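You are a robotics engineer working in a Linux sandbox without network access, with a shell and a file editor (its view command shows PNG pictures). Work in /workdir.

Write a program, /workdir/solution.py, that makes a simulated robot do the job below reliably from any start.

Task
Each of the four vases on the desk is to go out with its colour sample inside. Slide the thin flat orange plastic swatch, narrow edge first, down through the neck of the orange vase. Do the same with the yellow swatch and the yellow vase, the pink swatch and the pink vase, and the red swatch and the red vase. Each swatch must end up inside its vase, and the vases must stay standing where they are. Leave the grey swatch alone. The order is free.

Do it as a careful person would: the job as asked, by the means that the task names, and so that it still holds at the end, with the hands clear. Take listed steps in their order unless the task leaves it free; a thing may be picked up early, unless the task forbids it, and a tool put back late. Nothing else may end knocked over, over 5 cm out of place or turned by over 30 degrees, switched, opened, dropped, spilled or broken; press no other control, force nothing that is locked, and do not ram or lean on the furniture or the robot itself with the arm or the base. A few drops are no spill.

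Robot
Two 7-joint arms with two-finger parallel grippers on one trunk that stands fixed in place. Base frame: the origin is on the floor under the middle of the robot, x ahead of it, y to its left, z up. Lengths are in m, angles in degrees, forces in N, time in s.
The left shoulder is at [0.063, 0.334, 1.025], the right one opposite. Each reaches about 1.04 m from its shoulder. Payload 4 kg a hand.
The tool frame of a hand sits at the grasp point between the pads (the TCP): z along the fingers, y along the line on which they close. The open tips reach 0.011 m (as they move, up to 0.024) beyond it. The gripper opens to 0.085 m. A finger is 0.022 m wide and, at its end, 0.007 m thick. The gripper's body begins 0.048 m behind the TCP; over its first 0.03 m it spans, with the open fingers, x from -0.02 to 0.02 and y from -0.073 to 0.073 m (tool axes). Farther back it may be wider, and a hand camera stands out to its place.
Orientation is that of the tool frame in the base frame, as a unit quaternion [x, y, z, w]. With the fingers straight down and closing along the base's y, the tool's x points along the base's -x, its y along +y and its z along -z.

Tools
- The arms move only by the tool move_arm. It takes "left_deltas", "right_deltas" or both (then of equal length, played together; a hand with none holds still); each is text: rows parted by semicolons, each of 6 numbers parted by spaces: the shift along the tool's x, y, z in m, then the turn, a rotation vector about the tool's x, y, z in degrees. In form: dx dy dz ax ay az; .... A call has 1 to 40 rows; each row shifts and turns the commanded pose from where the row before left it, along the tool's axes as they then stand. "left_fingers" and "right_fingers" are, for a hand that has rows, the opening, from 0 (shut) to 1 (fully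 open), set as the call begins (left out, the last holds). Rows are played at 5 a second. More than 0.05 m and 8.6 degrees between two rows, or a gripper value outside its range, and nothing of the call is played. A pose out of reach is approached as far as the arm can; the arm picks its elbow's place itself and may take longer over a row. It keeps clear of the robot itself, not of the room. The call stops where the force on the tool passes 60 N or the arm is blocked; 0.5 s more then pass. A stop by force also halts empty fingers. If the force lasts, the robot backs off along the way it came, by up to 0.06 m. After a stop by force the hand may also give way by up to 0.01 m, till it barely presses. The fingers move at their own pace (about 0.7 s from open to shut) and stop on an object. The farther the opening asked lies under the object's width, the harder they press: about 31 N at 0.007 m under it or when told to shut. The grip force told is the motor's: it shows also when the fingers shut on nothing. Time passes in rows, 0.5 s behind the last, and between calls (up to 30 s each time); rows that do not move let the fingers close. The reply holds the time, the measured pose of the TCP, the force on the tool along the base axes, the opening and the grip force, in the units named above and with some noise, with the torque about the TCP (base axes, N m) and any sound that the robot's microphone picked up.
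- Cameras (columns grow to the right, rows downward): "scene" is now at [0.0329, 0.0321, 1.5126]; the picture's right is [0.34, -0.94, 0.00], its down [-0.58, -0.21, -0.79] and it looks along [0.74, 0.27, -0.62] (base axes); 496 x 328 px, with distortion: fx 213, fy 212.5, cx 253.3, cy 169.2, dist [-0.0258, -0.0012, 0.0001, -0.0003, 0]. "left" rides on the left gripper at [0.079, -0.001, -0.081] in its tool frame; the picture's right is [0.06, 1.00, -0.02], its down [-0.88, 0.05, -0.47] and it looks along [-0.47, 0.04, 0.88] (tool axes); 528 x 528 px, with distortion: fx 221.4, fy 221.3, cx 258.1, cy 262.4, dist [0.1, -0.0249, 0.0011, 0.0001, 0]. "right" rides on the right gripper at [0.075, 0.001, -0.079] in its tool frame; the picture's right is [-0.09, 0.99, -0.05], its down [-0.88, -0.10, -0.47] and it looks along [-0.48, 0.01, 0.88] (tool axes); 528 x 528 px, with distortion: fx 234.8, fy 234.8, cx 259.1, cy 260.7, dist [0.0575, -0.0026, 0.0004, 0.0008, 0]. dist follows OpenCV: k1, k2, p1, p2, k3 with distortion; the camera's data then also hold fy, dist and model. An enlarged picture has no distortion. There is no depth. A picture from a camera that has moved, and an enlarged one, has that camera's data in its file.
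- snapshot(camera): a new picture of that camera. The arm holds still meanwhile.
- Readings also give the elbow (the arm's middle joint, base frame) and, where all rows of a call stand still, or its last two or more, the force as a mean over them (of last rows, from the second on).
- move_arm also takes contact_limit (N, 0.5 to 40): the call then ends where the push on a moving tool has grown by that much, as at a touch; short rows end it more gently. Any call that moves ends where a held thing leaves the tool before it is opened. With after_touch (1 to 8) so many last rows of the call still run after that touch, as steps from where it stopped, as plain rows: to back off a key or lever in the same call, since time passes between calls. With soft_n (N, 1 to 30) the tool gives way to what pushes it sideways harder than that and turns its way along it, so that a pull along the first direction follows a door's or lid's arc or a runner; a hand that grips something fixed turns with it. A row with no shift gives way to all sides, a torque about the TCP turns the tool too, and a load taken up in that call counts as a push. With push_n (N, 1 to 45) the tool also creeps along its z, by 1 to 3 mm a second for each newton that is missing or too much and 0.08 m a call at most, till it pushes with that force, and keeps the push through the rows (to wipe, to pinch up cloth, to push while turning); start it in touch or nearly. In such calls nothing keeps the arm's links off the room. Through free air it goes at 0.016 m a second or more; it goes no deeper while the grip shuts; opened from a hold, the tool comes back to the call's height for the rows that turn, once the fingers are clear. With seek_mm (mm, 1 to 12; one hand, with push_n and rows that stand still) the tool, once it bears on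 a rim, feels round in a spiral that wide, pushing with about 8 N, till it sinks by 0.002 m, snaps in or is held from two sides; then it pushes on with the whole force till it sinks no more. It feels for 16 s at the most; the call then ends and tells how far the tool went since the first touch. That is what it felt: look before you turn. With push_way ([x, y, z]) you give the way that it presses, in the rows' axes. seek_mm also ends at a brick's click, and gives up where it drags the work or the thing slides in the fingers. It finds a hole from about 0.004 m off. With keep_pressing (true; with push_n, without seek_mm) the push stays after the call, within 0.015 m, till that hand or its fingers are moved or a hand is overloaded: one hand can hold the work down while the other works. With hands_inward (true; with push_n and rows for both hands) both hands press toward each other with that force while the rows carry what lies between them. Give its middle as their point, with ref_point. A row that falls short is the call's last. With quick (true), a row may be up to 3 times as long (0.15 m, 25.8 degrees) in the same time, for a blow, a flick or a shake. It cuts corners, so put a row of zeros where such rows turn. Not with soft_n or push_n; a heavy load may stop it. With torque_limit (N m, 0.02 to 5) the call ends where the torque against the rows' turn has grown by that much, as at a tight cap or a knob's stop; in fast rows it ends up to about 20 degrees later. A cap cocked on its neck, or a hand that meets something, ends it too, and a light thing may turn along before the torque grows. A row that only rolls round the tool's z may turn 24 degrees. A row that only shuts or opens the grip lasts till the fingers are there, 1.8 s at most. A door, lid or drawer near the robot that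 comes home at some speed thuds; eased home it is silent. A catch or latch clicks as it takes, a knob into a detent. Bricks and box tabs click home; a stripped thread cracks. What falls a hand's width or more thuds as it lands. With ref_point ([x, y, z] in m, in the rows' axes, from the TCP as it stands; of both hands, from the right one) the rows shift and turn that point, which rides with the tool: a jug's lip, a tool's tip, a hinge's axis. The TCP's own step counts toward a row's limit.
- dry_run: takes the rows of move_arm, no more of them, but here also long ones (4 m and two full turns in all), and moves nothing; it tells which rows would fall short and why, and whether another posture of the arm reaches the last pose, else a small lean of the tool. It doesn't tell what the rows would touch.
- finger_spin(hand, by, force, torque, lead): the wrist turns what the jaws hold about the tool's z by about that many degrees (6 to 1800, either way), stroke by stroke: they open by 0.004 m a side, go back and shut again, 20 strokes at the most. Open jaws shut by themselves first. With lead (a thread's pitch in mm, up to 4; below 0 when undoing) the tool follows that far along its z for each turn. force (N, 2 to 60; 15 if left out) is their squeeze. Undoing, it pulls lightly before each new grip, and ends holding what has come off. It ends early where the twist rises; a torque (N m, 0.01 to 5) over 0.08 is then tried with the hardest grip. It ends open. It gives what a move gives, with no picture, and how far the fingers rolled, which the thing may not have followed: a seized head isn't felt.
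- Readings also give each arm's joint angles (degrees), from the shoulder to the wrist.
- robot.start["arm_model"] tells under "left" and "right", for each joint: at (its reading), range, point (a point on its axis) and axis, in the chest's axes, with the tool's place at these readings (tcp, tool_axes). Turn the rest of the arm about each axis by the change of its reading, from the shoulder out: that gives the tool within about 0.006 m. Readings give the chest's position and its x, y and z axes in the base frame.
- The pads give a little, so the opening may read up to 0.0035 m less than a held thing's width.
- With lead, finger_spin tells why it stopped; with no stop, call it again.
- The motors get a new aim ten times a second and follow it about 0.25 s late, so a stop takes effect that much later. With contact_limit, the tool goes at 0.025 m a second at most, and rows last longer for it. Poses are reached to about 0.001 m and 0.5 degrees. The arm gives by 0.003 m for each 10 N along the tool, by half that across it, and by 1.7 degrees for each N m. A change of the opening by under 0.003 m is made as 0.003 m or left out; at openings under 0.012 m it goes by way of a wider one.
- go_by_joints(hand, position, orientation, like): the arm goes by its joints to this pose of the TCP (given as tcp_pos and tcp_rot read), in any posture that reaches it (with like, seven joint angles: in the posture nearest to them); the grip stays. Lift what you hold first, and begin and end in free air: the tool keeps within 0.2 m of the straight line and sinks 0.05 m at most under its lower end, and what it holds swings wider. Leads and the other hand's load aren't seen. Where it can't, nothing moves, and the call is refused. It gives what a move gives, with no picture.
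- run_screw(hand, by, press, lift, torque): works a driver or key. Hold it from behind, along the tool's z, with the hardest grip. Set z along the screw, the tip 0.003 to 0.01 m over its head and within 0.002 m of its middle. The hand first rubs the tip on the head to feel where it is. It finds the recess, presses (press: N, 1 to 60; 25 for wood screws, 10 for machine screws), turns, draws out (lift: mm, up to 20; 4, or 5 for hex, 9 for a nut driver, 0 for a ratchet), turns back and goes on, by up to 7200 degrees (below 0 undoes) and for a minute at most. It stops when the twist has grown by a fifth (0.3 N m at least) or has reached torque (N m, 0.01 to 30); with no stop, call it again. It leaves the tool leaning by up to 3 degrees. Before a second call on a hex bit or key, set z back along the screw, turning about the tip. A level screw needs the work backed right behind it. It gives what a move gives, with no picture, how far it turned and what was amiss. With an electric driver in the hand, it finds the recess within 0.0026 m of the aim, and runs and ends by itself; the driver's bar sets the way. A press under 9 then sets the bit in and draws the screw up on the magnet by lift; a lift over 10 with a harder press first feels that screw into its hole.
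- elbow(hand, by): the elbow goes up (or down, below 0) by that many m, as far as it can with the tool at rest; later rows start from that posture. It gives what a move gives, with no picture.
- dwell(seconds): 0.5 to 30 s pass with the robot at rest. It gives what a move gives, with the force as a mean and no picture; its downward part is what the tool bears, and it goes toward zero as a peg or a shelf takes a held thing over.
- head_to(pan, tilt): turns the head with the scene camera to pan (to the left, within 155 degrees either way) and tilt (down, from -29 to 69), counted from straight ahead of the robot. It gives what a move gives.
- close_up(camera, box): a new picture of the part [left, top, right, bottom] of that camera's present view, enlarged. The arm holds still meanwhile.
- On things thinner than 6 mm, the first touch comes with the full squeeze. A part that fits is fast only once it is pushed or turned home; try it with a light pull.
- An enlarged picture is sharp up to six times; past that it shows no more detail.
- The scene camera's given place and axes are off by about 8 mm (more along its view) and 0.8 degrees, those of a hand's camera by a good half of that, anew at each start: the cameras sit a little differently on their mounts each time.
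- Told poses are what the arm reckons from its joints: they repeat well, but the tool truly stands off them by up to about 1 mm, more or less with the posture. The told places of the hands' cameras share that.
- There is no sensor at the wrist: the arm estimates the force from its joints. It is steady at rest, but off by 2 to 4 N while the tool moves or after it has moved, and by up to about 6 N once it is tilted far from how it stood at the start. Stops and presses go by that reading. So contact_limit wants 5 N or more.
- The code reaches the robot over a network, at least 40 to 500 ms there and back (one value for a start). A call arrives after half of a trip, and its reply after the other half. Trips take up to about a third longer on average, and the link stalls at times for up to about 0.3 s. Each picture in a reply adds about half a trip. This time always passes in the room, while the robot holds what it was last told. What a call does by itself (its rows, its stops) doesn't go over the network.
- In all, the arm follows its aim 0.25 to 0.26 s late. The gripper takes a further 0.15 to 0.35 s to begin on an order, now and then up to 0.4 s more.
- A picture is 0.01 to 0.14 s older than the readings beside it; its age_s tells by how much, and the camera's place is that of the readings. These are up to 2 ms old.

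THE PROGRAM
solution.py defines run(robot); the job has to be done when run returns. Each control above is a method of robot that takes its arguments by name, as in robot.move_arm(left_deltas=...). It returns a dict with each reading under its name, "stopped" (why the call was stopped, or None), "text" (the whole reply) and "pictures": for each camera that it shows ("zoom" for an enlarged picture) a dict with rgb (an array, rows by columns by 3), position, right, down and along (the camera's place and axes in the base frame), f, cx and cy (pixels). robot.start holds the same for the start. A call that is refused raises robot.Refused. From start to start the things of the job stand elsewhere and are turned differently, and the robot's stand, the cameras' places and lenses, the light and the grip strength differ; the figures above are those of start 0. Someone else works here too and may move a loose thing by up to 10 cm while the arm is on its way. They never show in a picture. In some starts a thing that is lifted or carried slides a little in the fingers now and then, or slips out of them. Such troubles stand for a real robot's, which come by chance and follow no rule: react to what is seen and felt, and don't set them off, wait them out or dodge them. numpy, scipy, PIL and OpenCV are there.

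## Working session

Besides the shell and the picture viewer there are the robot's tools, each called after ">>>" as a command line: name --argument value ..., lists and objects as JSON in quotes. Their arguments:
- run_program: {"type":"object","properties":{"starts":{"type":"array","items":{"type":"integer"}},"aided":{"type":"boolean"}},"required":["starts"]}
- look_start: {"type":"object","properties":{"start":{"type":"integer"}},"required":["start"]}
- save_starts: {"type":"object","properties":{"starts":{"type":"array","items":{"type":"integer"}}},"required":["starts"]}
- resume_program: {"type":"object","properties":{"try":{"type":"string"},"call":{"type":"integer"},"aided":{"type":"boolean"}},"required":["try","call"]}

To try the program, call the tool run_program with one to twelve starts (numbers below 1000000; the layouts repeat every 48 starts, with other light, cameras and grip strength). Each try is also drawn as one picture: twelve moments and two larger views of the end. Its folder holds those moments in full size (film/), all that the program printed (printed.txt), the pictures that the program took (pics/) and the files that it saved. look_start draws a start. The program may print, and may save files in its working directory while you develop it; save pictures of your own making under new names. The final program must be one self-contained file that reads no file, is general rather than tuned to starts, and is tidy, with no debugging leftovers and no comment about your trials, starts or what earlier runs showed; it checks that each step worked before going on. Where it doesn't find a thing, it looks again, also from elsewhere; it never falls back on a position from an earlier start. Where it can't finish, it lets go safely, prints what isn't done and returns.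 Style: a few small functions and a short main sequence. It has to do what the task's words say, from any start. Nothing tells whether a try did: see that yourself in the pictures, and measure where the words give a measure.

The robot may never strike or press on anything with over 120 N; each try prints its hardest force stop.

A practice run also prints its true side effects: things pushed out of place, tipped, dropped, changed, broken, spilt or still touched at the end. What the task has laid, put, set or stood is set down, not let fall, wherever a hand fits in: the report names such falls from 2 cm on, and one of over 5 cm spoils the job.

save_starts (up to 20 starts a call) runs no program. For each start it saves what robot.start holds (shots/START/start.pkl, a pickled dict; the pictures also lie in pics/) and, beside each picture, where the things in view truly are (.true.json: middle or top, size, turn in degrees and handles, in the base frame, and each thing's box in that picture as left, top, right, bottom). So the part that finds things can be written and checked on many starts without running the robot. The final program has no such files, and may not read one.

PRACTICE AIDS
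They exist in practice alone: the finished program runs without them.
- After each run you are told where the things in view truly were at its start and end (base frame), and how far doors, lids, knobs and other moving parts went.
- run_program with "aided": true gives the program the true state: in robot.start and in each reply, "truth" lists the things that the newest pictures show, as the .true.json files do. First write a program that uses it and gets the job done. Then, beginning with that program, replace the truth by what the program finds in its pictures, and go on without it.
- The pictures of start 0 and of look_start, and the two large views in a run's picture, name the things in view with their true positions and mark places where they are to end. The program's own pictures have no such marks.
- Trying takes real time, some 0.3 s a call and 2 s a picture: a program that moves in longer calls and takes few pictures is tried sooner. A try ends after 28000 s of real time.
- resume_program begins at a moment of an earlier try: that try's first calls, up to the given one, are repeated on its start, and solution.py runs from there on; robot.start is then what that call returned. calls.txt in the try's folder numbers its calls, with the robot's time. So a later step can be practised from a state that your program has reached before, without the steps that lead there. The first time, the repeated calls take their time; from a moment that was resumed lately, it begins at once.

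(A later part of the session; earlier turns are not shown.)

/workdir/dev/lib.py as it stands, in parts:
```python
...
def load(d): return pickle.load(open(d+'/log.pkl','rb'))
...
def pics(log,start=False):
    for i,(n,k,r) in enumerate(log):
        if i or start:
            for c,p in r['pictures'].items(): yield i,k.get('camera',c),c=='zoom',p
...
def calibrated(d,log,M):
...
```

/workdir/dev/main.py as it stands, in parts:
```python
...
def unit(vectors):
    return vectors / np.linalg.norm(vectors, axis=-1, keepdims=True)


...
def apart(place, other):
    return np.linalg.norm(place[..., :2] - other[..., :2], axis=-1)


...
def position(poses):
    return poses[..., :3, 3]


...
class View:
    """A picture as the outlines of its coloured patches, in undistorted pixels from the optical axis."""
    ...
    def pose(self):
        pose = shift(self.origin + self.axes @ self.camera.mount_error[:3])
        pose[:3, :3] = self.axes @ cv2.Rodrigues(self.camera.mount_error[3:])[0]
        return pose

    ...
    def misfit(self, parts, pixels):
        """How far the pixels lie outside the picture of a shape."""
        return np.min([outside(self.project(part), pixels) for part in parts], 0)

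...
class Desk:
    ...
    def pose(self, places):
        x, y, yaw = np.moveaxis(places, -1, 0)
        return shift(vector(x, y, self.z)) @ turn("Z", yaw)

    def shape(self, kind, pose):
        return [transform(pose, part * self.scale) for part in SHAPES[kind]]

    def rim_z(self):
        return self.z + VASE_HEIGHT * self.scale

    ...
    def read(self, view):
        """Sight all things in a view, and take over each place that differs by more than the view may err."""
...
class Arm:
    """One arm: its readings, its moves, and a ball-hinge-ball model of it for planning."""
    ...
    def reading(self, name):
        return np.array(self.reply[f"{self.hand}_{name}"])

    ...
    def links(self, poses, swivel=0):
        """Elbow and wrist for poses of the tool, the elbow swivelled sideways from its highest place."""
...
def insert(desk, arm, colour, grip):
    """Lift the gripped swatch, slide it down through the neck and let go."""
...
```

```bash
cd /workdir && sed -n 450,900p dev/main.py
```

```text
        x, y, up = np.moveaxis(self.links(poses)[1] - self.shoulder, -1, 0)
        allowed = np.sqrt(np.maximum((self.upper + self.fore - 0.02) ** 2 - up ** 2, 0))
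        excess = np.maximum(1 - allowed / np.hypot(x, y), 0)
        return shift(vector(-excess * x, -excess * y, 0)) @ poses

    def arrived(self, pose):
        there = not self.reply["stopped"] and alike(self.pose(), pose, 0.005, 2)
        self.aim = pose if there else self.pose()
        return there

    def swing(self, pose, joints):
        orientation = Rotation.from_matrix(pose[:3, :3]).as_quat()
        self.reply = self.robot.go_by_joints(hand=self.hand, position=position(pose).tolist(),
                                             orientation=orientation.tolist(), like=joints.tolist())
        return self.arrived(pose)

    def move(self, pose, step=0.025, **options):
        """Go straight to a pose; tells whether the tool got there."""
        offset, rotation = difference(self.aim, pose)
        count = min(39, 1 + int(max(np.linalg.norm(offset) / step, np.linalg.norm(rotation) / 6)))
        turned = Rotation.from_rotvec(np.outer(np.arange(count) / count, rotation), True)
        rows = [np.r_[along, rotation] / count for along in turned.inv().apply(offset @ self.aim[:3, :3])]
        text = "; ".join(" ".join(f"{value:.6f}" for value in row) for row in (*rows, np.zeros(6)))
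        self.reply = self.robot.move_arm(**{f"{self.hand}_deltas": text}, **options)
        return self.arrived(pose)

    def touch_down(self, depth):
        """Sink slowly by up to this depth; tells whether something was met."""
        self.move(shift(-depth * UP) @ self.aim, 0.0015, contact_limit=6)
        return bool(self.reply["stopped"])

    def set_jaws(self, opening):
        self.move(self.aim, **{f"{self.hand}_fingers": float(min(opening / FULL_OPENING, 1))})


# ---------------------------------------------------------------- planning

def clearance(desk, arm, poses, elbow, opening, ignore=(), held=None):
    """The least room round hand, forearm and held swatch (given in the tool frame), for each pose."""
    fingers, finger_radii = finger_balls(opening)
    body = transform(poses, BODY_BALLS[:, :3])
    wrist = position(poses) - arm.tool * poses[..., :3, 2]
    balls = [(transform(poses, fingers), finger_radii), (body, BODY_BALLS[:, 3]),
             (np.linspace(wrist, elbow, 6, axis=-2), np.full(6, FOREARM_RADIUS))]
    if held is not None:
        spine = vector(np.linspace(-1, 1, 3) * (LENGTH - WIDTH) / 2 * desk.scale, 0, 0)
        balls.append((transform(poses @ held, spine), np.full(3, 0.6 * WIDTH * desk.scale)))
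    centres, radii = np.concatenate([b[0] for b in balls], -2), np.concatenate([b[1] for b in balls])
    x, y, z = np.moveaxis(centres, -1, 0)
    gaps = [np.maximum(desk.left_limit - y, 0.55 - x), arm.side * y + 0.25]
    girth = desk.scale * np.interp((z - desk.z) / desk.scale, *np.transpose(VASE_RINGS[1::2]))
    for thing, place in desk.places.items():
        if thing in ignore:
            continue
        if thing[1] == "vase":
            beside = np.hypot(x - place[0], y - place[1]) - girth
            gaps.append(np.hypot(np.maximum(beside, 0), np.maximum(z - desk.rim_z(), 0)))
        else:
            beyond = abs(transform(np.linalg.inv(desk.pose(place)), centres))
            beyond -= desk.scale * np.array([LENGTH / 2, WIDTH / 2, THICKNESS])
            gaps.append(3 * np.linalg.norm(np.maximum(beyond, 0), axis=-1) - 2 * radii + 0.005)  # may pass closer
    return np.minimum((np.min(gaps, 0) - radii).min(-1), (body[..., 2] - BODY_BALLS[:, 3]).min(-1) - desk.z)


def crowding(room):
    return np.where(room < 0.006, np.inf, (np.maximum(0.03 - room, 0) / 0.008) ** 2)


def path_cost(desk, arm, paths, opening, ignore=(), held=None):
    """Grows as a path passes close to things, stretches the arm or straightens the wrist; inf: impossible."""
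    elbow, wrist = arm.links(paths)
    spare = arm.upper + arm.fore - np.linalg.norm(wrist - arm.shoulder, axis=-1).max(-1)
    bend = np.degrees(np.arccos((unit(wrist - elbow) * paths[..., :3, 2]).sum(-1).clip(-1, 1)))
    cost = crowding(clearance(desk, arm, paths, elbow, opening, ignore, held).min(-1))
    cost += (np.maximum(0.02 - spare, 0) / 0.01) ** 2 + (np.maximum(20 - bend.min(-1), 0) / 10) ** 2
    return np.where((spare < 0.004) | (bend.max(-1) > arm.limits[5] - 8), np.inf, cost)


def descents(desk, arm, poses):
    """Straight paths from above the vases down to the poses."""
    return np.linspace(arm.raised(poses, desk.rim_z() + 0.08), poses, 7, axis=-3)


def grips(desk, arm, colour, places, skews, tilts, offsets):
    """Ways to pinch a swatch with the pads' lower corners on the desk, with their costs.

    The hand leans by a tilt toward the swatch's length turned by a skew; the pads close at an offset
    (a share of the length) from the middle. At a skew of 90 degrees they close on the two ends.
    """
    end, skew, tilt, offset = grid((0, 180), skews, tilts, offsets)
    slant = np.radians(abs(skew) % 90)
    width = desk.scale * np.where(skew == 90, LENGTH, WIDTH)
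    needed = width / np.cos(slant) + PAD_WIDTH * np.tan(slant)
    opening = np.minimum(needed + 0.016, FULL_OPENING)
    spot = desk.pose(places)[..., None, :, :] @ turn("Z", end) @ shift(vector(offset * LENGTH * desk.scale, 0, 0))
    poses = spot @ leaning(skew, tilt) @ shift(vector(PAD_WIDTH / 2 * np.sign(tilt), 0, -tip_reach(width)))
    cost = path_cost(desk, arm, descents(desk, arm, poses), opening[:, None], [(colour, "swatch")])
    cost += 4 * slant ** 2 + ((needed + 0.016 - opening) / 0.005) ** 2
    if desk.mat is not None:
        pads = transform(spot @ turn("Z", skew), vector(0, np.outer(opening / 2 + 0.008, (-1, 1)), 0))
        on_mat = outside(desk.mat, pads[..., :2]) < 0.004
        cost += 8 * (on_mat[..., 0] != on_mat[..., 1]) * (outside(desk.mat, places[..., None, :2]) > -0.004)
    cost[..., (opening - needed < 0.005) | ((skew == 90) & (offset != 0))] = np.inf
    return Grip(poses, opening, width, cost + ((tilt - 30) / 25) ** 2 + abs(offset))


def end_grips(desk, arm, colour, places):
    """Grips at one end, from which the swatch can be hung upright."""
    return grips(desk, arm, colour, places, [0], np.arange(15, 56, 5), [END])


def shifting_grips(desk, arm, colour, place):
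    return grips(desk, arm, colour, place, (-50, -35, -18, 0, 18, 35, 50, 90), np.arange(-25, 56, 5), (-0.3, 0, 0.3))


def cheapest(costs, count):
    return [index for index in np.argsort(costs)[:count] if np.isfinite(costs[index])]


def best_grips(choice, count):
    return [Grip(*(field[index] for field in choice)) for index in cheapest(choice.cost, count)]


def handy_places(desk, arm, colour):
    """Free places near a swatch, off the mat's edge, where it could be gripped at its end; with their costs."""
    x, y, yaw = grid(np.arange(-0.21, 0.07, 0.03), np.arange(-0.21, 0.22, 0.03), np.arange(-50, 51, 25))
    places = vector(x, y, yaw) + desk.places[colour, "swatch"] * [1, 1, 0]
    free = outside(desk.top, places[:, :2]) < 0.01
    if desk.mat is not None:
        free &= abs(outside(desk.mat, places[:, :2])) > 0.55 * LENGTH * desk.scale
    for thing, other in desk.places.items():
        if thing != (colour, "swatch"):
            free &= np.linalg.norm(places[:, :2] - other[:2], axis=1) > 1.15 * LENGTH * desk.scale
    if not free.any():
        raise Setback("there is no free place to shift the swatch to")
    return places[free], end_grips(desk, arm, colour, places[free]).cost.min(-1) + 8 * np.hypot(x, y)[free]


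def plan_shift(desk, arm, colour, grip, places, costs):
    """The best path, just above the desk, that takes the gripped swatch to one of the places; and its cost."""
    start = desk.places[colour, "swatch"]
    held = np.linalg.inv(grip.pose) @ desk.pose(start)
    turns = wrap(places[:, 2] - start[2], 180)
    stages = np.linspace(start, np.column_stack([places[:, :2], start[2] + turns]), 7, axis=1)
    paths = shift(0.01 * UP) @ desk.pose(stages) @ np.linalg.inv(held)
    with_retreat = np.concatenate([paths[:, 1:], descents(desk, arm, paths[:, -1])], 1)
    costs = costs + abs(turns) / 90 + path_cost(desk, arm, with_retreat, grip.opening, [(colour, "swatch")])
    costs += path_cost(desk, arm, paths[:, 1:], grip.width, [thing for thing in desk.places if thing[1] == "swatch"], held)
    return paths[np.argmin(costs)], costs.min()


def plan_grip(desk, arm, colour):
    """The grip to take, and whether the swatch can go into its vase with it."""
    place = desk.places[colour, "swatch"]
    options = [(grip.cost, grip, True) for grip in best_grips(end_grips(desk, arm, colour, place), 1)]
    if not options or options[0][0] > 6:
        places, costs = handy_places(desk, arm, colour)
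        options += [(3 + grip.cost + plan_shift(desk, arm, colour, grip, places, costs)[1] / 3, grip, False)
                    for grip in best_grips(shifting_grips(desk, arm, colour, place), 20)]
    cost, grip, final = min(options, key=lambda option: option[0], default=(np.inf, None, None))
    if np.isinf(cost):
        raise Setback("the swatch can't be gripped where it lies")
    return grip, final


def entries(desk, colour, held, headings):
    """Paths of the tool that lower the held swatch upright into its vase till the fingers near the rim."""
    lower_end = shift(desk.scale * np.array([LENGTH / 2, 0, THICKNESS / 2]))
    hanging = turn("ZY", headings + 180, 90) @ np.linalg.inv(held @ lower_end)
    fingers, radii = finger_balls(WIDTH * desk.scale)
    depth = (transform(hanging, fingers)[..., 2] - radii).min() - 0.004
    x, y, _ = desk.places[colour, "vase"]
    return shift(vector(x, y, desk.rim_z() + np.linspace(HOVER, -depth, 4))) @ hanging[..., None, :, :]


def swing_cost(desk, arm, joints, held):
    """The cost of going by the joints to the first of these postures, and on through the others."""
    poses, elbow = arm.sweep(joints[0])
    room = clearance(desk, arm, poses, elbow, arm.reading("grip_width"), held=held)
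    margin = (arm.limits - abs(joints)).min()
    if margin < 4 or room.min() < min(room[0] - 0.005, 0.02):
        return np.inf
    travel = abs(joints[0] - arm.reading("joint angles")).max() + np.ptp(joints, axis=0).max()
    detour = np.linalg.norm(position(poses - np.linspace(poses[0], poses[-1], len(poses))), axis=1).max()
    astray = 0 if held is None else max(outside(desk.top, position(poses @ held)[:, :2]).max(), 0)
    return (travel / 90 + abs(joints[0, [2, 4]]).sum() / 150 + (max(35 - margin, 0) / 15) ** 2
            + (max(0.04 - room.min(), 0) / 0.01) ** 2 + (detour / 0.1) ** 2 + astray / 0.015)


# ---------------------------------------------------------------- steps

def travel(desk, arm, paths, costs=(0,), held=None):
    """Go by the joints to the start of the best of the paths, in a posture fit for all of it; gives its index."""
    options = [(costs[index] + swing_cost(desk, arm, joints, held), index, joints[0]) for index in cheapest(costs, 16)
               for swivel in (0, -25, 25) for joints in arm.postures(paths[index], swivel)]
    for _, index, joints in (options[k] for k in cheapest([option[0] for option in options], 6)):
        try:
            if arm.swing(paths[index][0], joints):
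                return index
        except arm.robot.Refused:
            continue
        raise Setback(f"the arm did not arrive ({arm.reply['stopped']})")
    raise Setback("the arm has no clear way")


def go_to(desk, arm, path):
    """Take the empty hand to the start of a path; if there is no direct way, by way of its home."""
    try:
        travel(desk, arm, [path])
    except Setback:
        arm.move(arm.raised(arm.aim, position(arm.home)[2]))
        travel(desk, arm, [arm.home[None]])
        travel(desk, arm, [path])


def park(desk, arm):
    if not alike(arm.aim, arm.home, 0.01, 3):
        go_to(desk, arm, arm.home[None])


def views_of(desk, arm, spot):
    """Pictures of a spot on the desk by the hand's camera, from the right, the left and straight above."""
    for heading, tilt, roll, ahead in ((30, 30, -40, 0), (-30, 30, 40, 0), (0, 22, 0, 0.05)):
        tool = leaning(heading, tilt, roll)
        sight, camera = transform(tool, np.array([(-0.25, 0, 1), HAND_CAMERA]))
        pose = shift(np.r_[spot[0] + ahead, spot[1], desk.z] + sight * 0.42 / sight[2] - camera) @ tool
        try:
            go_to(desk, arm, arm.raised(pose, 0)[None])
        except Setback:
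            continue
        yield desk.view(arm.hand)


def survey(desk, arms):
    """Find the desk and the things on it from afar, then closely from several sides."""
    for arm in arms:
        park(desk, arm)
    for ahead, pan in ((0, 0), (-0.08, 10), (0.05, -10)):
        desk.robot.head_to(pan=pan, tilt=45)
        for arm in arms:
            arm.move(shift([ahead, 0, 0]) @ arm.home)
        views = [desk.view(name) for name in desk.cameras]
        sightings = desk.find_vases(views)
        if len({seen.thing for seen in sightings}) >= 3:
            break
    else:
        raise Setback("the vases were not found")
    desk.adjust(sightings)
    sightings = [seen for view in views for seen in desk.read(view)]
    desk.measure_top(views)
    for arm in arms:
        own = sorted(desk.places.values(), key=lambda place: -arm.side * place[1])[:len(desk.places) // 2]
        for view in views_of(desk, arm, np.mean(own, 0)):
            sightings += desk.read(view)
        park(desk, arm)
    desk.adjust(sightings)
    desk.measure_top(views[1:])


def search(desk, arm, thing, around):
    """Look for a thing round a place, from farther and farther off it."""
    for offset in ((0, 0), (-0.1, 0.2), (-0.1, -0.2)):
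        for view in views_of(desk, arm, around[:2] + offset):
            if any(seen.thing == thing for seen in desk.read(view)):
                return
    raise Setback(f"the {thing[1]} is not to be seen on the desk")


def approach(desk, arm, colour, grip):
    """Come down over the swatch, looking again on the way; gives the grip as the last look corrects it."""
    swatch = (colour, "swatch")
    go_to(desk, arm, descents(desk, arm, grip.pose))
    arm.set_jaws(FULL_OPENING)
    for height in (0.035, 0.01):
        before = desk.places[swatch]
        if swatch not in desk.look("scene", arm.hand) and height < 0.02:
            del desk.places[swatch]
            raise Setback("the swatch is not where it was")
        now = np.r_[desk.places[swatch][:2], before[2] + wrap(desk.places[swatch][2] - before[2], 180)]
        pose = desk.pose(now) @ np.linalg.inv(desk.pose(before)) @ grip.pose
        way = np.linspace(shift(position(arm.aim - pose)) @ pose, pose, 7)
        room = clearance(desk, arm, way, arm.links(way)[0], grip.opening, [swatch]).min()
        if not alike(pose, grip.pose, 0.012, 8) or room < 0.003:
            raise Setback("things have moved")
        grip = grip._replace(pose=pose)
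        arm.set_jaws(grip.opening)
        if not arm.move(pose + (way[0] - pose) * height / position(way[0] - pose)[2], height / 1.5):
            raise Setback("the hand did not get down to the swatch")
    return grip


def pinch(arm, grip):
    """Feel for the surface with the open fingers, then close them just clear of it."""
    arm.move(shift(0.008 * UP) @ grip.pose)
    if not arm.touch_down(0.03):
        raise Setback("the desk was not felt")
    growth = (tip_reach(grip.width) - tip_reach(arm.reading("grip_width"))) * -grip.pose[2, 2]
    pose = shift((position(arm.aim - grip.pose)[2] + growth + 0.0006) * UP) @ grip.pose
    arm.move(pose)
    arm.set_jaws(grip.width - 0.009)
    arm.taken_at = pose
    if not arm.holds():
        raise Setback("the fingers missed the swatch")
    return grip._replace(pose=pose)


def set_down(desk, arm):
    if arm.holds():
        arm.touch_down(0.05)
        arm.move(shift(0.0005 * UP) @ arm.aim)
    arm.set_jaws(arm.reading("grip_width") + 0.014)
    arm.move(descents(desk, arm, arm.aim)[0])


def shift_swatch(desk, arm, colour, grip):
    """Carry the gripped swatch, just above the desk, to where it can be gripped at its end."""
    desk.look("scene", arm.hand)
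    path, cost = plan_shift(desk, arm, colour, grip, *handy_places(desk, arm, colour))
    if np.isinf(cost) or not all(arm.move(pose, 0.012) and arm.holds() for pose in path[::2]):
        raise Setback("the swatch could not be shifted all the way")
    set_down(desk, arm)
    arm.set_jaws(FULL_OPENING)
    del desk.places[colour, "swatch"]
    desk.look(arm.hand)


def held_pose(desk, arm, view, colour, taken):
    """The held swatch's pose in the tool frame: as it was taken, but slid and turned as the hand's camera shows."""
    def moved(along, across, pitch, yaw):
        return taken @ shift(pivot) @ turn("YZ", pitch, yaw) @ shift([along, across, 0] - pivot)

    tool, pivot = arm.pose(), vector(END * LENGTH * desk.scale, 0, 0)
    half = arm.reading("grip_width") / 2
    pads = [transform(tool, vector(*grid((-PAD_WIDTH / 2, PAD_WIDTH / 2), (side * half, side * (half + 0.01)),
                                         (-0.03, tip_reach(2 * half))))) for side in (-1, 1)]
    outline = np.vstack([np.empty((0, 2)), *view.outlines[colour]])
    outline = outline[(view.misfit(pads, outline) > 5) & (view.misfit(desk.shape("swatch", tool @ taken), outline) < 30)]
    values, _, share = view.fit(lambda values: desk.shape("swatch", tool @ moved(*values)), np.zeros(4),
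                                (0.005, 0.002, 3, 3), outline)
    held_pose.last = values, share
    return moved(*values * [1, 0, 1, 1]) if share > 0.35 else taken


def line_up(desk, arm, colour, held):
    """Hang the swatch over the vase's mouth till the pictures agree that it is; gives the way in."""
    headings, vase = np.arange(-180, 180, 15), (colour, "vase")
    heading = None
    for _ in range(8):
        desk.look("scene")
        view = desk.view(arm.hand)
        seen = {sighting.thing for sighting in desk.read(view)}
        held = held_pose(desk, arm, view, colour, held)
        paths = entries(desk, colour, held, headings)
        costs = path_cost(desk, arm, paths, WIDTH * desk.scale + 0.012, [vase])
        if heading is None or np.isinf(costs[heading]) or not alike(arm.aim, paths[heading, 0], 0.03, 20):
            heading = travel(desk, arm, paths, costs, held)
        elif vase not in seen:
            heading = travel(desk, arm, paths, costs + 20 * (abs(wrap(headings - headings[heading])) < 40), held)
        elif alike(arm.aim, paths[heading, 0], 0.005, 5):
            return paths[heading]
        else:
            arm.move(paths[heading, 0], 0.01)
    raise Setback("the swatch could not be lined up with the vase")


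def insert(desk, arm, colour, grip):
    """Lift the gripped swatch, slide it down through the neck and let go."""
    vase = (colour, "vase")
    place = desk.places.pop((colour, "swatch"))
    heading = np.degrees(np.arctan2(grip.pose[1, 0], grip.pose[0, 0]))
    held = np.linalg.inv(grip.pose) @ desk.pose(np.r_[place[:2], heading])
    if not (arm.move(descents(desk, arm, arm.aim)[0]) and arm.holds()):
        raise Setback("the swatch slipped out")
    for _ in range(3):
        path = line_up(desk, arm, colour, held)
        target = desk.places[vase][:2]
        arm.move(shift((0.008 - HOVER) * UP) @ path[0], 0.01)
        entered = arm.holds() and arm.move(path[-1], 0.004, contact_limit=7)
        if not arm.holds():
            raise Setback("the swatch slipped out")
        desk.look("scene", arm.hand)
        if entered and np.linalg.norm(desk.places[vase][:2] - target) < 0.01:
            arm.set_jaws(grip.width + 0.012)
            arm.move(path[0])
            if (colour, "swatch") in desk.look(arm.hand):
                raise Setback("the swatch fell beside the vase")
            return
        arm.move(path[0], 0.01)
    raise Setback("the swatch did not go into the neck")


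def withdraw(desk, arm, colour):
    """After a setback: rise clear of the vases, put back what is still held, and look again."""
    if arm.holds() and position(arm.aim)[2] > desk.rim_z():
        arm.move(arm.raised(arm.aim, desk.rim_z() + 0.15))
        go_to(desk, arm, np.linspace(arm.raised(arm.taken_at, desk.rim_z() + 0.15), arm.taken_at, 7))
        arm.move(descents(desk, arm, arm.taken_at)[-2])
    if arm.holds():
        set_down(desk, arm)
    arm.move(descents(desk, arm, arm.aim)[0])
    arm.set_jaws(FULL_OPENING)
    desk.look("scene", arm.hand)


def deliver(desk, arm, colour):
    """Take one swatch to its vase, shifting it on the desk first as often as that is needed."""
    for _ in range(4):
        for thing in ((colour, "vase"), (colour, "swatch")):
            if thing not in desk.places:
                around = desk.places.get((colour, "vase"), position(arm.home)) + [0.1, 0, 0]
                search(desk, arm, thing, around)
        grip, final = plan_grip(desk, arm, colour)
        grip = approach(desk, arm, colour, grip)
        felt = pinch(arm, grip)
        if final:
            return insert(desk, arm, colour, grip)
        shift_swatch(desk, arm, colour, felt)
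    raise Setback("the swatch could not be brought to a handy place")


def attempt(desk, arms, colour):
    """One try at one colour with the nearer arm; tells whether the swatch is in its vase."""
    side = sum(place[1] for thing, place in desk.places.items() if thing[0] == colour)
    arm, other = arms if side > 0 else arms[::-1]
    park(desk, other)
    try:
        deliver(desk, arm, colour)
    except Setback as setback:
        print(f"{colour}: {setback}")
        withdraw(desk, arm, colour)
        return False
    return True


def run(robot):
    desk, arms = Desk(robot), [Arm(robot, "left"), Arm(robot, "right")]
    to_do = list(COLOURS)
    try:
        survey(desk, arms)
        for _ in range(ROUNDS):
            for colour in list(to_do):
                if attempt(desk, arms, colour):
                    to_do.remove(colour)
        for arm in arms:
            park(desk, arm)
    except (Setback, robot.Refused) as trouble:
        print(f"Stopped: {trouble}")
    print(f"Not in their vases: {', '.join(to_do)}" if to_do else "All four swatches are in their vases.")
```

```bash
cd /workdir && ls dev runs | head -80 && cat dev/rec.py && cat dev/mock.py
```

```text
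dev:
a.png
calib.py
col0.py
col1.py
col2.py
desks.pkl
fails.py
feas.py
geom.py
head.py
kin.py
lib.py
losses.py
m0.png
m1.png
m2.png
main.py
main_v1.py
mkdesks.py
mock.py
mont.py
pinches.py
rec.py
replay.py
show.py
summ.py
t1.py
t2.py
t3.py
t4.py
t5.py
t6.py
t7.py
vis0.py

runs:
003_start0
004_start0
005_start0
006_start17
007_start17
008_start0
008_start10
008_start12
008_start13
008_start14
008_start18
008_start20
008_start22
008_start24
008_start28
008_start3
008_start8
009_start0
009_start10
009_start13
009_start18
009_start22
009_start28
009_start3
009_start8

# ---- DEV RECORDER
import pickle as _pickle, time as _time
class _Rec:
    def __init__(s, robot):
        s.r = robot; s.start = robot.start; s.Refused = robot.Refused; s.log = [('start', {}, s.plain(robot.start))]
    def plain(s, r):
        return {a: (b if a != 'pictures' else {c: dict(p) for c, p in b.items()}) for a, b in r.items()}
    def __getattr__(s, name):
        def f(**k):
            try:
                r = getattr(s.r, name)(**k)
            except s.Refused as e:
                print('REFUSED', name, k, e); raise
            s.log.append((name, k, s.plain(r)))
            hand = k.get('hand') or ('left' if 'left_deltas' in k else 'right' if 'right_deltas' in k else None)
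            if hand and 'time' in r:
                extra = [l for l in r['text'].split('\n') if not l.startswith(('left_', 'right_', 'chest', 'head', 'time')) and 'joints allow' not in l]
                print(f'  #{len(s.log)-1} t={r["time"]} {name} {hand[0]}', r[hand+'_tcp_pos'], np.round(r[hand+'_joint angles']).astype(int), 'w', r[hand+'_grip_width'], 'F', r[hand+'_force'],
                      ('like', np.round(k['like']).astype(int).tolist()) if 'like' in k else '', r['stopped'] or '', extra or '')
            return r
        return f
_run = run
def run(robot):
    rec = _Rec(robot)
    try:
        _run(rec)
    finally:
        _pickle.dump(rec.log, open('log.pkl', 'wb'))
        print(' '*2600+'.')
"""Kinematic mock: checks logic and planning with perfect sight."""
import sys,time,pickle,copy; sys.path.insert(0,'dev')
import numpy as np, main as M
from scipy.spatial.transform import Rotation as Ro
np.set_printoptions(suppress=True, linewidth=200, precision=3)
class Refused(Exception): pass
class Robot:
    Refused=Refused
    def __init__(s,d,rng,pmove=0,pslip=0,verbose=False):
        s.d=d; s.start=dict(d['start']); s.places=copy.deepcopy(d['places']); s.rng=rng; s.pmove=pmove; s.pslip=pslip; s.v=verbose
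        s.st={k:v for k,v in s.start.items()}; s.st['stopped']=None
        s.arms={h:M.Arm(s,h) for h in('left','right')}
        s.pose={h:a.pose() for h,a in s.arms.items()}
        s.held=None; s.inside=set(); s.t=0; s.events=[]; s.minroom=1; s.grips=[]
        s.desk=M.Desk(None); s.desk.z=d['z']; s.desk.scale=d['scale']; s.desk.places=s.places
    def disturb(s):
        if s.rng.random()<s.pmove:
            keys=[k for k in s.places if k[0] not in s.inside]; k=keys[s.rng.integers(len(keys))]
            for _ in range(30):
                a=s.rng.uniform(0,6.28); p=s.places[k]+np.r_[s.rng.uniform(.03,.1)*np.array([np.cos(a),np.sin(a)]),s.rng.uniform(-30,30)]
                if all(np.linalg.norm(p[:2]-o[:2])>.085*s.d['scale'] for kk,o in s.places.items() if kk!=k) and p[0]<.97 and p[0]>.55: s.places[k]=p; s.events.append('mv'); break
    def reply(s,h,q=None):
        a=s.arms[h]; P=s.pose[h]
        if q is None:
            q0=np.array(s.st[h+'_joint angles'])
            q=min((j[0] for sw in(0,-25,25) for j in a.postures(P[None],sw)),key=lambda j:abs(j-q0).max())
        s.st.update({h+'_tcp_pos':M.position(P).tolist(),h+'_tcp_rot':Ro.from_matrix(P[:3,:3]).as_quat().tolist(),h+'_joint angles':list(q)})
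        return dict(s.st)
    def head_to(s,**k): return dict(s.st)
    def dwell(s,seconds): s.t+=seconds; return dict(s.st)
    def slip(s,h):
        if s.held and s.held[0]==h and s.rng.random()<s.pslip:
            s.events.append('slip'); s.release(h); s.st[h+'_finger_force']=0; s.st[h+'_grip_width']-=.009
    def go_by_joints(s,hand,position,orientation,like):
        P=M.shift(position); P[:3,:3]=Ro.from_quat(orientation).as_matrix()
        s.t+=1+abs(np.array(like)-s.st[hand+'_joint angles']).max()/40
        s.pose[hand]=P; s.st['stopped']=None; s.disturb(); s.slip(hand)
        if s.v: print('   swing',hand,np.array(position),np.round(like))
        return s.reply(hand,like)
    def release(s,h):
        _,c,H=s.held; s.held=None; W=s.pose[h]@H
        if W[2,0]>.5: W=W@M.turn('Z',180)
        low=M.position(W@M.shift([.035*s.d['scale'],0,0]))
        if W[2,0]<-.9 and np.linalg.norm(low[:2]-s.places[c,'vase'][:2])<.008: s.inside.add(c); s.events.append('in')
        else:
            s.places[c,'swatch']=np.r_[M.position(W)[:2],np.degrees(np.arctan2(W[1,0],W[0,0]))]
            if M.position(W)[2]>s.d['z']+.02:
                s.events.append('FALL')
                while any(np.linalg.norm(s.places[c,'swatch'][:2]-o[:2])<.07*s.d['scale'] for k,o in s.places.items() if k[1]=='vase'): s.places[c,'swatch']+=s.rng.normal(0,1,3)*[.01,.01,50]
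    def move_arm(s,contact_limit=None,**k):
        h='left' if 'left_deltas' in k else 'right'; a=s.arms[h]; s.st['stopped']=None
        if h+'_fingers' in k:
            w=k[h+'_fingers']*.085; assert 0<=w<=.0851
            if s.held and s.held[0]==h and w>s.st[h+'_grip_width']: s.release(h)
            s.st[h+'_finger_force']=0; old=s.st[h+'_grip_width']; s.st[h+'_grip_width']=w
            for (c,kind),p in list(s.places.items()):
                H=np.linalg.inv(s.pose[h])@s.desk.pose(p)
                if kind=='swatch' and np.linalg.norm(M.position(H))<.05 and w<old-.005 and M.position(s.pose[h])[2]<s.d['z']+.032:
                    s.held=(h,c,H); s.st[h+'_finger_force']=30; s.st[h+'_grip_width']=w+.009; del s.places[c,kind]
                    s.grips.append(int(round(np.degrees(np.arcsin(min(1,abs(H[1,0])))))))
        rows=[np.array(r.split(),float) for r in k[h+'_deltas'].split(';')]; assert len(rows)<=40
        for r in rows:
            assert np.linalg.norm(r[:3])<=.05 and np.linalg.norm(r[3:])<=8.6,r
            D=M.shift(r[:3]); D[:3,:3]=Ro.from_rotvec(r[3:],True).as_matrix(); P=s.pose[h]@D; s.t+=.2
            if np.linalg.norm(a.links(P)[1]-a.shoulder)>a.upper+a.fore+.0005: s.events.append('REACH'); break
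            w=s.st[h+'_grip_width']; low=M.transform(P,M.vector([-.011,.011],0,M.tip_reach(w)))[:,2].min()
            s.pose[h]=P
            ign=[t for t in s.places if t[1]=='swatch' or (t[0] in s.inside or (s.held and t[0]==s.held[1])) and M.position(P)[2]>s.desk.rim_z()]
            s.minroom=min(s.minroom,M.clearance(s.desk,a,P,a.links(P)[0],w,ign))
            if low<s.d['z']-.0002:
                if not contact_limit: s.events.append('HIT')
                s.pose[h]=M.shift([0,0,s.d['z']-low])@P; s.st['stopped']='contact'; break
        s.t+=.7
        if len(rows)>3 and not contact_limit: s.slip(h)
        if s.v: print('   move',h,M.position(s.pose[h]),len(rows),k.get(h+'_fingers',''),s.st['stopped'] or '')
        return s.reply(h)
class V:
    def __init__(s,name,cam): s.name=name; s.camera=cam; s.origin=np.zeros(3)
Base=M.Desk
class Desk(Base):
    def view(s,name,*a,**k): s.robot.t+=.8; return V(name,s.cameras[name])
    def read(s,view):
        out=[]
        for k,p in s.robot.places.items():
            if view.name=='scene' and k[1]=='swatch': continue
            if view.name!='scene':
                P=s.robot.pose[view.name]
                if np.linalg.norm(M.position(P)[:2]-p[:2])>.12+1.2*(M.position(P)[2]-s.z): continue
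            s.places[k]=p.copy(); out.append(M.Sighting(view,k,p.copy(),None))
        return out
    def find_vases(s,views): s.z=s.robot.d['z']; s.scale=s.robot.d['scale']; return s.read(views[0])
    def adjust(s,_): pass
    def measure_top(s,views):
        th=np.array([p[:2] for p in s.places.values()]); s.mat=s.robot.d['mat']; s.top=np.vstack([th,s.mat]); s.left_limit=th[:,1].max()+.2
def held_pose(desk,arm,view,colour,expected):
    if not arm.robot.held: raise M.Setback('not seen in fingers')
    H=arm.robot.held[2]
    return H if H[:3,0]@expected[:3,0]>0 else H@M.turn('Z',180)
def trial(d,seed,**k):
    M.Desk=Base; r=Robot(d,np.random.default_rng(seed),**k); M.Desk=Desk; M.held_pose=held_pose
    msgs=[]; M.print=lambda *a: (msgs.append(' '.join(map(str,a))), r.v and print(*a))
    t0=time.time(); M.run(r)
    return r,msgs,time.time()-t0
if __name__=='__main__':
    D=pickle.load(open('dev/desks.pkl','rb'))
    mode=sys.argv[1]; seeds=eval(sys.argv[2]); starts=eval(sys.argv[3]) if len(sys.argv)>3 else list(D); n=ok=0
    for seed in seeds:
        for s in starts:
            d=copy.deepcopy(D[s]); rng=np.random.default_rng(seed*100+s)
            if seed:
                for k in d['places']:
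                    if k[1]=='swatch': d['places'][k][2]=rng.uniform(0,180)
            r,msgs,cpu=trial(d,seed*100+s,pmove=.08*('m' in mode),pslip=.05*('s' in mode),verbose='v' in mode)
            n+=1; ok+=len(r.inside)==4
            if 'q' not in mode or len(r.inside)<4 or r.minroom<0 or {'HIT','REACH'}&set(r.events):
                print(seed,s,len(r.inside),'t',round(r.t),'cpu',round(cpu),'room',round(r.minroom*1e3),r.grips,' '.join(r.events),list(dict.fromkeys(msgs[:-1])),flush=True)
    print(ok,'of',n)
```

```bash
cd /workdir && cat dev/lib.py && cat dev/calib.py && cat dev/replay.py
```

```text
import pickle,glob,numpy as np,cv2
COL=['orange','yellow','pink','red']
def load(d): return pickle.load(open(d+'/log.pkl','rb'))
def truth(log):
    for n,k,r in log:
        t=r.get('truth') or []
        if len(t)>=8 and all(('vase' in x['name'])==(i%2==1) for i,x in enumerate(t[:8])):
            return {(COL[i//2],'vase' if i%2 else 'swatch'):x for i,x in enumerate(t[:8])}
def pics(log,start=False):
    for i,(n,k,r) in enumerate(log):
        if i or start:
            for c,p in r['pictures'].items(): yield i,k.get('camera',c),c=='zoom',p
def proj(c,P):
    d=np.atleast_2d(P)-c['position']; R=np.array([c['right'],c['down'],c['along']])
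    K=np.array([[c['f'],0,c['cx']],[0,c.get('fy',c['f']),c['cy']],[0,0,1]])
    return cv2.projectPoints(d@R.T,np.zeros(3),np.zeros(3),K,np.array(c.get('dist',np.zeros(5)),float))[0][:,0]
import os
def calibrated(d,log,M):
    f=d+'/desk.pkl'
    if not os.path.exists(f):
        desk=M.Desk(None)
        V=[M.View(desk.cameras[cam],p) for i,cam,zoom,p in list(pics(log))[:9]]
        S=desk.find_vases(V[:3]); desk.adjust(S)
        desk.adjust(sum([desk.read(v) for v in V],[])); desk.measure_top(V[1:3])
        pickle.dump(dict(z=desk.z,scale=desk.scale,places=desk.places,mat=desk.mat,top=desk.top,left_limit=desk.left_limit,cams={k:(c.mount_error,c.wood) for k,c in desk.cameras.items()}),open(f,'wb'))
    s=pickle.load(open(f,'rb')); desk=M.Desk(None)
    for k,(e,w) in s.pop('cams').items(): desk.cameras[k].mount_error=e; desk.cameras[k].wood=w
    desk.__dict__.update(s); return desk
def distort(p,px):
    K=np.array([[p['f'],0,p['cx']],[0,p.get('fy',p['f']),p['cy']],[0,0,1]])
    return cv2.projectPoints(np.c_[px/p['f'],np.ones(len(px))],np.zeros(3),np.zeros(3),K,np.array(p.get('dist',np.zeros(5)),float))[0][:,0]
def tile(ims,cols,out='/tmp/m.png'):
    ims=list(ims)+[np.zeros_like(ims[0])]*(-len(ims)%cols)
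    cv2.imwrite(out,np.vstack([np.hstack(ims[k:k+cols]) for k in range(0,len(ims),cols)])[:,:,::-1])
import sys,time; sys.path.insert(0,'dev')
from lib import *
import main as M
np.set_printoptions(suppress=True, linewidth=200)
for d in sorted(glob.glob('runs/00[78]*')):
    log=load(d); T=truth(log); t0=time.time()
    desk=M.Desk(None)
    V=[M.View(desk.cameras[cam],p) for i,cam,zoom,p in pics(log) if (cam!='scene')!=zoom and i<21]
    S=desk.find_vases(V[:3]); z0=desk.z; n0=len(S); desk.adjust(S); z1,s1=desk.z,desk.scale
    per=[desk.read(v) for v in V]; S=sum(per,[]); t1=time.time()
    desk.adjust(S); desk.measure_top(V[1:3])
    z=T['red','vase']['foot_top_z']; sc=T['red','vase']['size'][2]/.13
    E=np.array([desk.places[k][:2]-T[k]['centre'][:2] for k in T])*1e3
    Y=[M.wrap(desk.places[k][2]-T[k]['yaw'],180) for k in T if k[1]=='swatch']
    print(d[-7:],n0,[len(p) for p in per],'z',np.round((np.array([z0,z1,desk.z])-z[0])*1e3,1),'rim',round((desk.rim_z()-z[1])*1e3,1),'sc',np.round([s1/sc,desk.scale/sc],3),'xy',E.mean(0).round(1),abs(E).max(0).round(1),'yaw',np.abs(Y).max().round(1),'grey',desk.places.get(('grey','swatch'),np.zeros(3)).round(2)[:2],np.round(cv2.minAreaRect(desk.mat)[1],2),round(t1-t0),round(time.time()-t1))
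"""Re-reads all pictures of recorded runs and compares with the truth."""
import sys,time; sys.path.insert(0,'dev')
from lib import *
import main as M
np.set_printoptions(suppress=True, linewidth=200, precision=1)
class R: pass
for d in sys.argv[1:]:
    log=load(d); desk=calibrated(d,log,M); r=R(); r.start=log[0][2]; arms={h:M.Arm(r,h) for h in('left','right')}
    known={}; bad=[]; errs={'vase':[],'swatch':[]}; miss=[]; H=[]; taken={}; t0=time.time(); n=0; hov=[]
    v0=[t for t in log[0][2]['truth'] if 'vase' in t['name']][0]
    for i,(name,k,rep) in enumerate(log):
        if i and 'left_tcp_pos' in rep:
            for h,a in arms.items():
                was=a.holds(); a.reply=rep
                if a.holds() and not was:
                    P=a.pose(); c=min((t for t in desk.places if t[1]=='swatch'),key=lambda t:M.apart(desk.places[t],M.position(P)))
                    pl=desk.places.pop(c); taken[h]=c[0],np.linalg.inv(P)@desk.pose(np.r_[pl[:2],np.degrees(np.arctan2(P[1,0],P[0,0]))])
                    low=M.transform(P,M.vector([-.011,.011],0,M.tip_reach(.03*desk.scale)))[:,2].min(); taken[h]=taken[h][0],taken[h][1]@M.shift([0,0,low-desk.z])
        if name not in('snapshot','close_up') or (name=='close_up' and n%2 and 0): continue
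        cam=k['camera']; p=list(rep['pictures'].values())[0]; v=M.View(desk.cameras[cam],p); S=desk.read(v); n+=1
        T=[t for j in range(max(0,i-1),min(len(log),i+2)) for t in log[j][2].get('truth') or []]
        for s in S:
            e=min([M.apart(desk.places[s.thing],np.array(t['centre'])) for t in T if s.thing[1] in t['name']],default=1)
            if e>.02 and s.thing in known and M.apart(known[s.thing],s.place)<.01: continue
            known[s.thing]=s.place
            if e>.006: bad.append(f"{i}{cam[0]}:{s.thing[0][0]}{s.thing[1][0]} {e*1e3:.0f}mm {s.share:.2f}")
            else: errs[s.thing[1]].append(e*1e3)
        if cam!='scene':
            a=arms[cam]; P=a.pose()
            if a.holds() and M.position(P)[2]>desk.z+.1:
                M.held_pose(desk,a,v,*taken[cam]); val,sh=M.held_pose.last; H.append([*val*[1e3,1e3,1,1],sh*10])
                if P[2,0]<0: hov.append(next((f'{s.share*10:.0f}' for s in S if s.thing==(taken[cam][0],'vase')),'-')+('s' if (taken[cam][0],'vase') in last else ''))
            for t in rep['truth']:
                if 'swatch' in t['name'] and not a.holds() and t['centre'][2]<desk.z+.01 and M.apart(M.position(P),np.array(t['centre']))<.08 and not any(M.apart(s.place,np.array(t['centre']))<.01 for s in S): miss.append(i)
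        last={s.thing for s in S}
    H=np.array(H)
    print(d[-7:],'z',round((desk.z-v0['foot_top_z'][0])*1e3,1),'s/view',round((time.time()-t0)/n,2),{k:np.percentile(e,[50,95]) for k,e in errs.items()},'miss',miss[:8],'bad',len(bad),bad[:6])
    if len(H): print('   held',*np.percentile(H,[5,50,95],0),' '.join(hov[:30]))
```

```bash
cd /workdir && cat > dev/sights.py <<'EOF'
"""Collects every sighting of recorded runs with its true error."""
import sys,time; sys.path.insert(0,'dev')
from lib import *
import main as M
out=[]
for d in sys.argv[2:]:
    log=load(d); desk=calibrated(d,log,M); first={k:v.copy() for k,v in desk.places.items() if k[1]=='vase'}
    n=0
    for i,(name,k,rep) in enumerate(log):
        if name not in('snapshot','close_up'): continue
        n+=1
        if n>130: break
        cam=k['camera']; p=list(rep['pictures'].values())[0]; v=M.View(desk.cameras[cam],p)
        desk.places.update(first); S=desk.read(v)
        T=[t for j in range(max(0,i-1),min(len(log),i+2)) for t in log[j][2].get('truth') or []]
        for s in S:
            if s.thing[1]=='vase': e=M.apart(s.place,first[s.thing])
            else: e=min([M.apart(s.place,np.array(t['centre'])) for t in T if s.thing[1] in t['name'] and t['centre'][2]<desk.z+.012],default=1)
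            # formal error from the fit's Jacobian
            f=lambda at:v.misfit(desk.shape(s.thing[1],desk.pose(at)),s.outline)
            J=np.array([(f(s.place+dd)-f(s.place-dd))/2/np.linalg.norm(dd) for dd in np.diag([3e-4,3e-4,1])]).T
            J=J[:,:2]; w=np.linalg.eigvalsh(J.T@J/len(J))[0]
            P=M.position(desk.pose(s.place)); ray=P-v.origin
            out.append((int(d.split('start')[1]),i,cam=='scene',s.thing[1]=='vase',e,s.share,np.linalg.norm(ray),-M.unit(ray)[2],M.unit(ray)@v.axes[:,2],1/np.sqrt(w)))
np.save(sys.argv[1],np.array(out))
EOF
export OMP_NUM_THREADS=1
(python3 dev/sights.py /tmp/s1.npy runs/009_start{0,3,8,10} & python3 dev/sights.py /tmp/s2.npy runs/009_start{13,18,22,28}; wait) 2>&1 | tail -5
python3 - <<'EOF'
import numpy as np
np.set_printoptions(suppress=True,linewidth=200,precision=1)
A=np.vstack([np.load('/tmp/s1.npy'),np.load('/tmp/s2.npy')])
st,i,scene,vase,e,share,d,steep,axial,formal=A.T
for nm,m in (('scene vase',(scene>0)),('hand vase',(scene==0)&(vase>0)),('swatch',vase==0)):
    print(nm,m.sum())
    for key,x,edges in (('share',share,(0,.45,.55,.65,.8,.9,2)),('dist',d,(0,.2,.3,.45,.6,.8,2)),('formal',formal*1e3,(0,1,1.5,2,3,4,6,9,100))):
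        print('  ',key,*[f'[{a}-{b}] n{(k:=m&(x>=a)&(x<b)).sum()} {np.percentile(e[k]*1e3,[50,95,100]) if k.any() else ""}' for a,b in zip(edges,edges[1:])])
EOF
```

```text
Traceback (most recent call last):
  File "/workdir/dev/sights.py", line 17, in <module>
    if s.thing[1]=='vase': e=M.apart(s.place,first[s.thing])
                                             ~~~~~^^^^^^^^^
KeyError: ('red', 'vase')Traceback (most recent call last):
  File "<stdin>", line 3, in <module>
    fid = stack.enter_context(open(os.fspath(file), "rb"))
                              ~~~~^^^^^^^^^^^^^^^^^^^^^^^
FileNotFoundError: [Errno 2] No such file or directory: '/tmp/s2.npy'
```

```bash
cd /workdir && cat > /tmp/sw.py <<'EOF'
import sys; sys.path.insert(0,'dev')
from lib import *
import main as M
np.set_printoptions(suppress=True,linewidth=200,precision=1)
class R: pass
for d in ['runs/009_start8','runs/009_start18']:
    log=load(d); r=R(); r.start=log[0][2]; arms={h:M.Arm(r,h) for h in('left','right')}
    print(arms['left'].limits, arms['left'].upper, arms['left'].fore, arms['left'].tool)
    s=''
    for i,(name,k,rep) in enumerate(log[:130]):
        h=k.get('hand') or ('left' if 'left_deltas' in k else 'right' if 'right_deltas' in k else None)
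        if not h: continue
        a=arms[h]; a.reply=rep; P=a.pose(); sw=np.arange(-90,91)
        e=[np.linalg.norm(a.links(P,x)[0]-a.reading('elbow')) for x in sw]
        s+=(f'\n{i}{h[0]} J' if name=='go_by_joints' else ' ')+str(sw[np.argmin(e)])
    print(s.replace('\n',' | '))
EOF
OMP_NUM_THREADS=1 python3 /tmp/sw.py
```

```text
[175. 126. 175. 145. 175. 117. 175.] 0.4207935123074024 0.3144235360147202 0.30950058158265226
 | 1l J2 | 2r J-27 2 -27 | 9l J0 | 11l J2 | 13l J1 | 15l J2 | 16r J-2 | 18r J-1 | 20r J-2 | 22r J-2 | 23l J2 2 2 -1 -1 -1 -1 -1 -1 -1 0 0 | 41l J4 0 -1 -1 -1 1 1 1 | 51l J3 3 3 1 1 1 | 63l J2 | 64r J-2 -2 -2 -4 -4 -4 -4 -4 -4 -4 -3 | 81r J-2 | 84r J-26 | 87r J-1 0 -1 -2 -2 0 | 100r J-2 -2 -2 -1 -2 -2 | 112r J-2 | 113l J2 3 3 0 0 -1 -1 -1 -1 -1 0
[175. 126. 175. 145. 175. 117. 175.] 0.42073476205324417 0.3144833381913898 0.30950008077543373
 | 1l J1 | 2r J-26 1 -26 | 9l J1 | 11l J26 | 13l J3 | 15l J27 | 16r J-2 | 18r J23 | 20r J-1 | 22r J-2 | 23l J3 4 4 4 4 4 4 4 4 4 4 4 4 4 4 4 4 3 3 | 49l J6 7 7 7 7 7 7 7 6 6 6 6 | 67l J6 7 7 7 7 7 7 7 | 77l J4 4 4 5 5 6 5 5 5 5 5 3 1 -2 -2 -2 -1 -2 -2 | 103l J4 4 4 3 3 3 4 3 3 3 4 4 | 121l J4 3 3 3 4 3 3 3
```

```bash
cd /workdir && rm -f runs/*/desk.pkl && cat > /tmp/c.py <<'EOF'
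import sys; sys.path.insert(0,'dev')
from lib import *
import main as M
np.set_printoptions(suppress=True,linewidth=200,precision=1)
for d in sys.argv[1:]:
    log=load(d); desk=calibrated(d,log,M)
    T=[t for j in range(0,22) for t in log[j][2].get('truth') or []]
    v0=[t for t in T if 'vase' in t['name']][0]
    print(d[-7:],'z',round((desk.z-v0['foot_top_z'][0])*1e3,1),'rim',round((desk.rim_z()-v0['foot_top_z'][1])*1e3,1),*[f"{k[0][0]}{k[1][0]}{min(M.apart(p,np.array(t['centre'])) for t in T if k[1] in t['name'])*1e3:.1f}" for k,p in desk.places.items()])
EOF
export OMP_NUM_THREADS=1
(python3 /tmp/c.py runs/009_start{0,3,8,10} & python3 /tmp/c.py runs/009_start{13,18,22,28}; wait) 2>&1 | tail -12
```

```text
start13 z 1.9 rim 2.0 pv0.4 rv0.9 ov1.3 yv0.5 ps1.6 rs1.8 os1.6 gs0.7 ys2.5
start18 z 0.7 rim -0.2 pv0.7 rv1.0 ov0.9 yv0.4 ps0.9 rs0.7 ys0.4 gs0.4 os0.5
start22 z 0.5 rim 0.4 pv1.0 rv0.2 ov1.0 yv1.9 ps0.4 os1.9 ys2.1 gs1.2 rs1.5
start28 z 1.2 rim 0.1 pv1.3 ov0.7 yv1.0 ps0.7 rs0.2 os0.9 gs0.9 ys1.9
_start0 z 0.3 rim -0.8 pv1.5 rv2.3 ov1.5 yv2.8 ps2.5 rs3.3 os0.7 ys0.8 gs238.5
_start3 z -1.5 rim -1.2 pv0.8 rv0.8 ov1.1 yv1.5 ps1.0 os1.2 ys1.2 gs1.5 rs2.8
_start8 z 1.1 rim 0.6 pv0.9 rv2.1 ov1.1 yv1.7 ps1.5 rs1.6 os1.5 gs1.6 ys1.8
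start10 z 1.2 rim 1.0 pv0.7 rv1.8 ov1.4 yv0.8 ps1.1 os0.8 ys1.2 gs0.6 rs1.0
```

```bash
cd /workdir && cat dev/show.py && python3 - <<'EOF'
import sys; sys.path.insert(0,'dev')
from lib import *
for d in ('runs/009_start28','runs/009_start0'):
    print([(i,c) for i,c,z,p in list(pics(load(d)))[:9]])
EOF
```

```text
"""show.py run start:index ... : pictures of a log with the traced outlines"""
import sys; sys.path.insert(0,'dev')
from lib import *
import main as M
ims=[]; cur=None
for a in sys.argv[2:]:
    s,i=a.split(':'); i=int(i); d=f'runs/{sys.argv[1]}_start{s}'
    if d!=cur: log=load(d); desk=calibrated(d,log,M); cur=d
    while not log[i][2]['pictures']: i+=1
    h=log[i][1].get('camera','scene'); p=list(log[i][2]['pictures'].values())[0]
    for j,cam,z,q in pics(log):
        if cam==h and i-20<j<i: desk.cameras[h].balance(q['rgb'])
    v=M.View(desk.cameras[h],p); im=p['rgb'].copy()
    for col,rgb in zip(M.COLOURS,((0,255,0),(0,255,255),(255,255,255),(0,0,255))):
        for o in v.outlines[col]:
            for q in distort(p,o): cv2.circle(im,tuple(np.round(q).astype(int)),0,rgb)
    f=375/im.shape[1]; im=cv2.resize(im,None,fx=f,fy=f,interpolation=cv2.INTER_AREA); t=np.zeros((330,375,3),np.uint8); t[:min(330,len(im))]=im[:330]
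    cv2.putText(t,f'{s}:{i}',(3,14),0,.5,(0,0,0),3); cv2.putText(t,f'{s}:{i}',(3,14),0,.5,(255,255,255),1); ims.append(t)
tile(ims,4)
[(6, 'scene'), (7, 'left'), (8, 'right'), (10, 'left'), (12, 'left'), (14, 'left'), (17, 'right'), (19, 'right'), (21, 'right')]
[(6, 'scene'), (7, 'left'), (8, 'right'), (10, 'left'), (12, 'left'), (14, 'left'), (17, 'right'), (19, 'right'), (21, 'right')]
```

```bash
cd /workdir && OMP_NUM_THREADS=1 python3 dev/show.py 009 28:6 28:7 28:10 28:12 28:14 0:7 0:10 0:17
```

```text
(no output)
```

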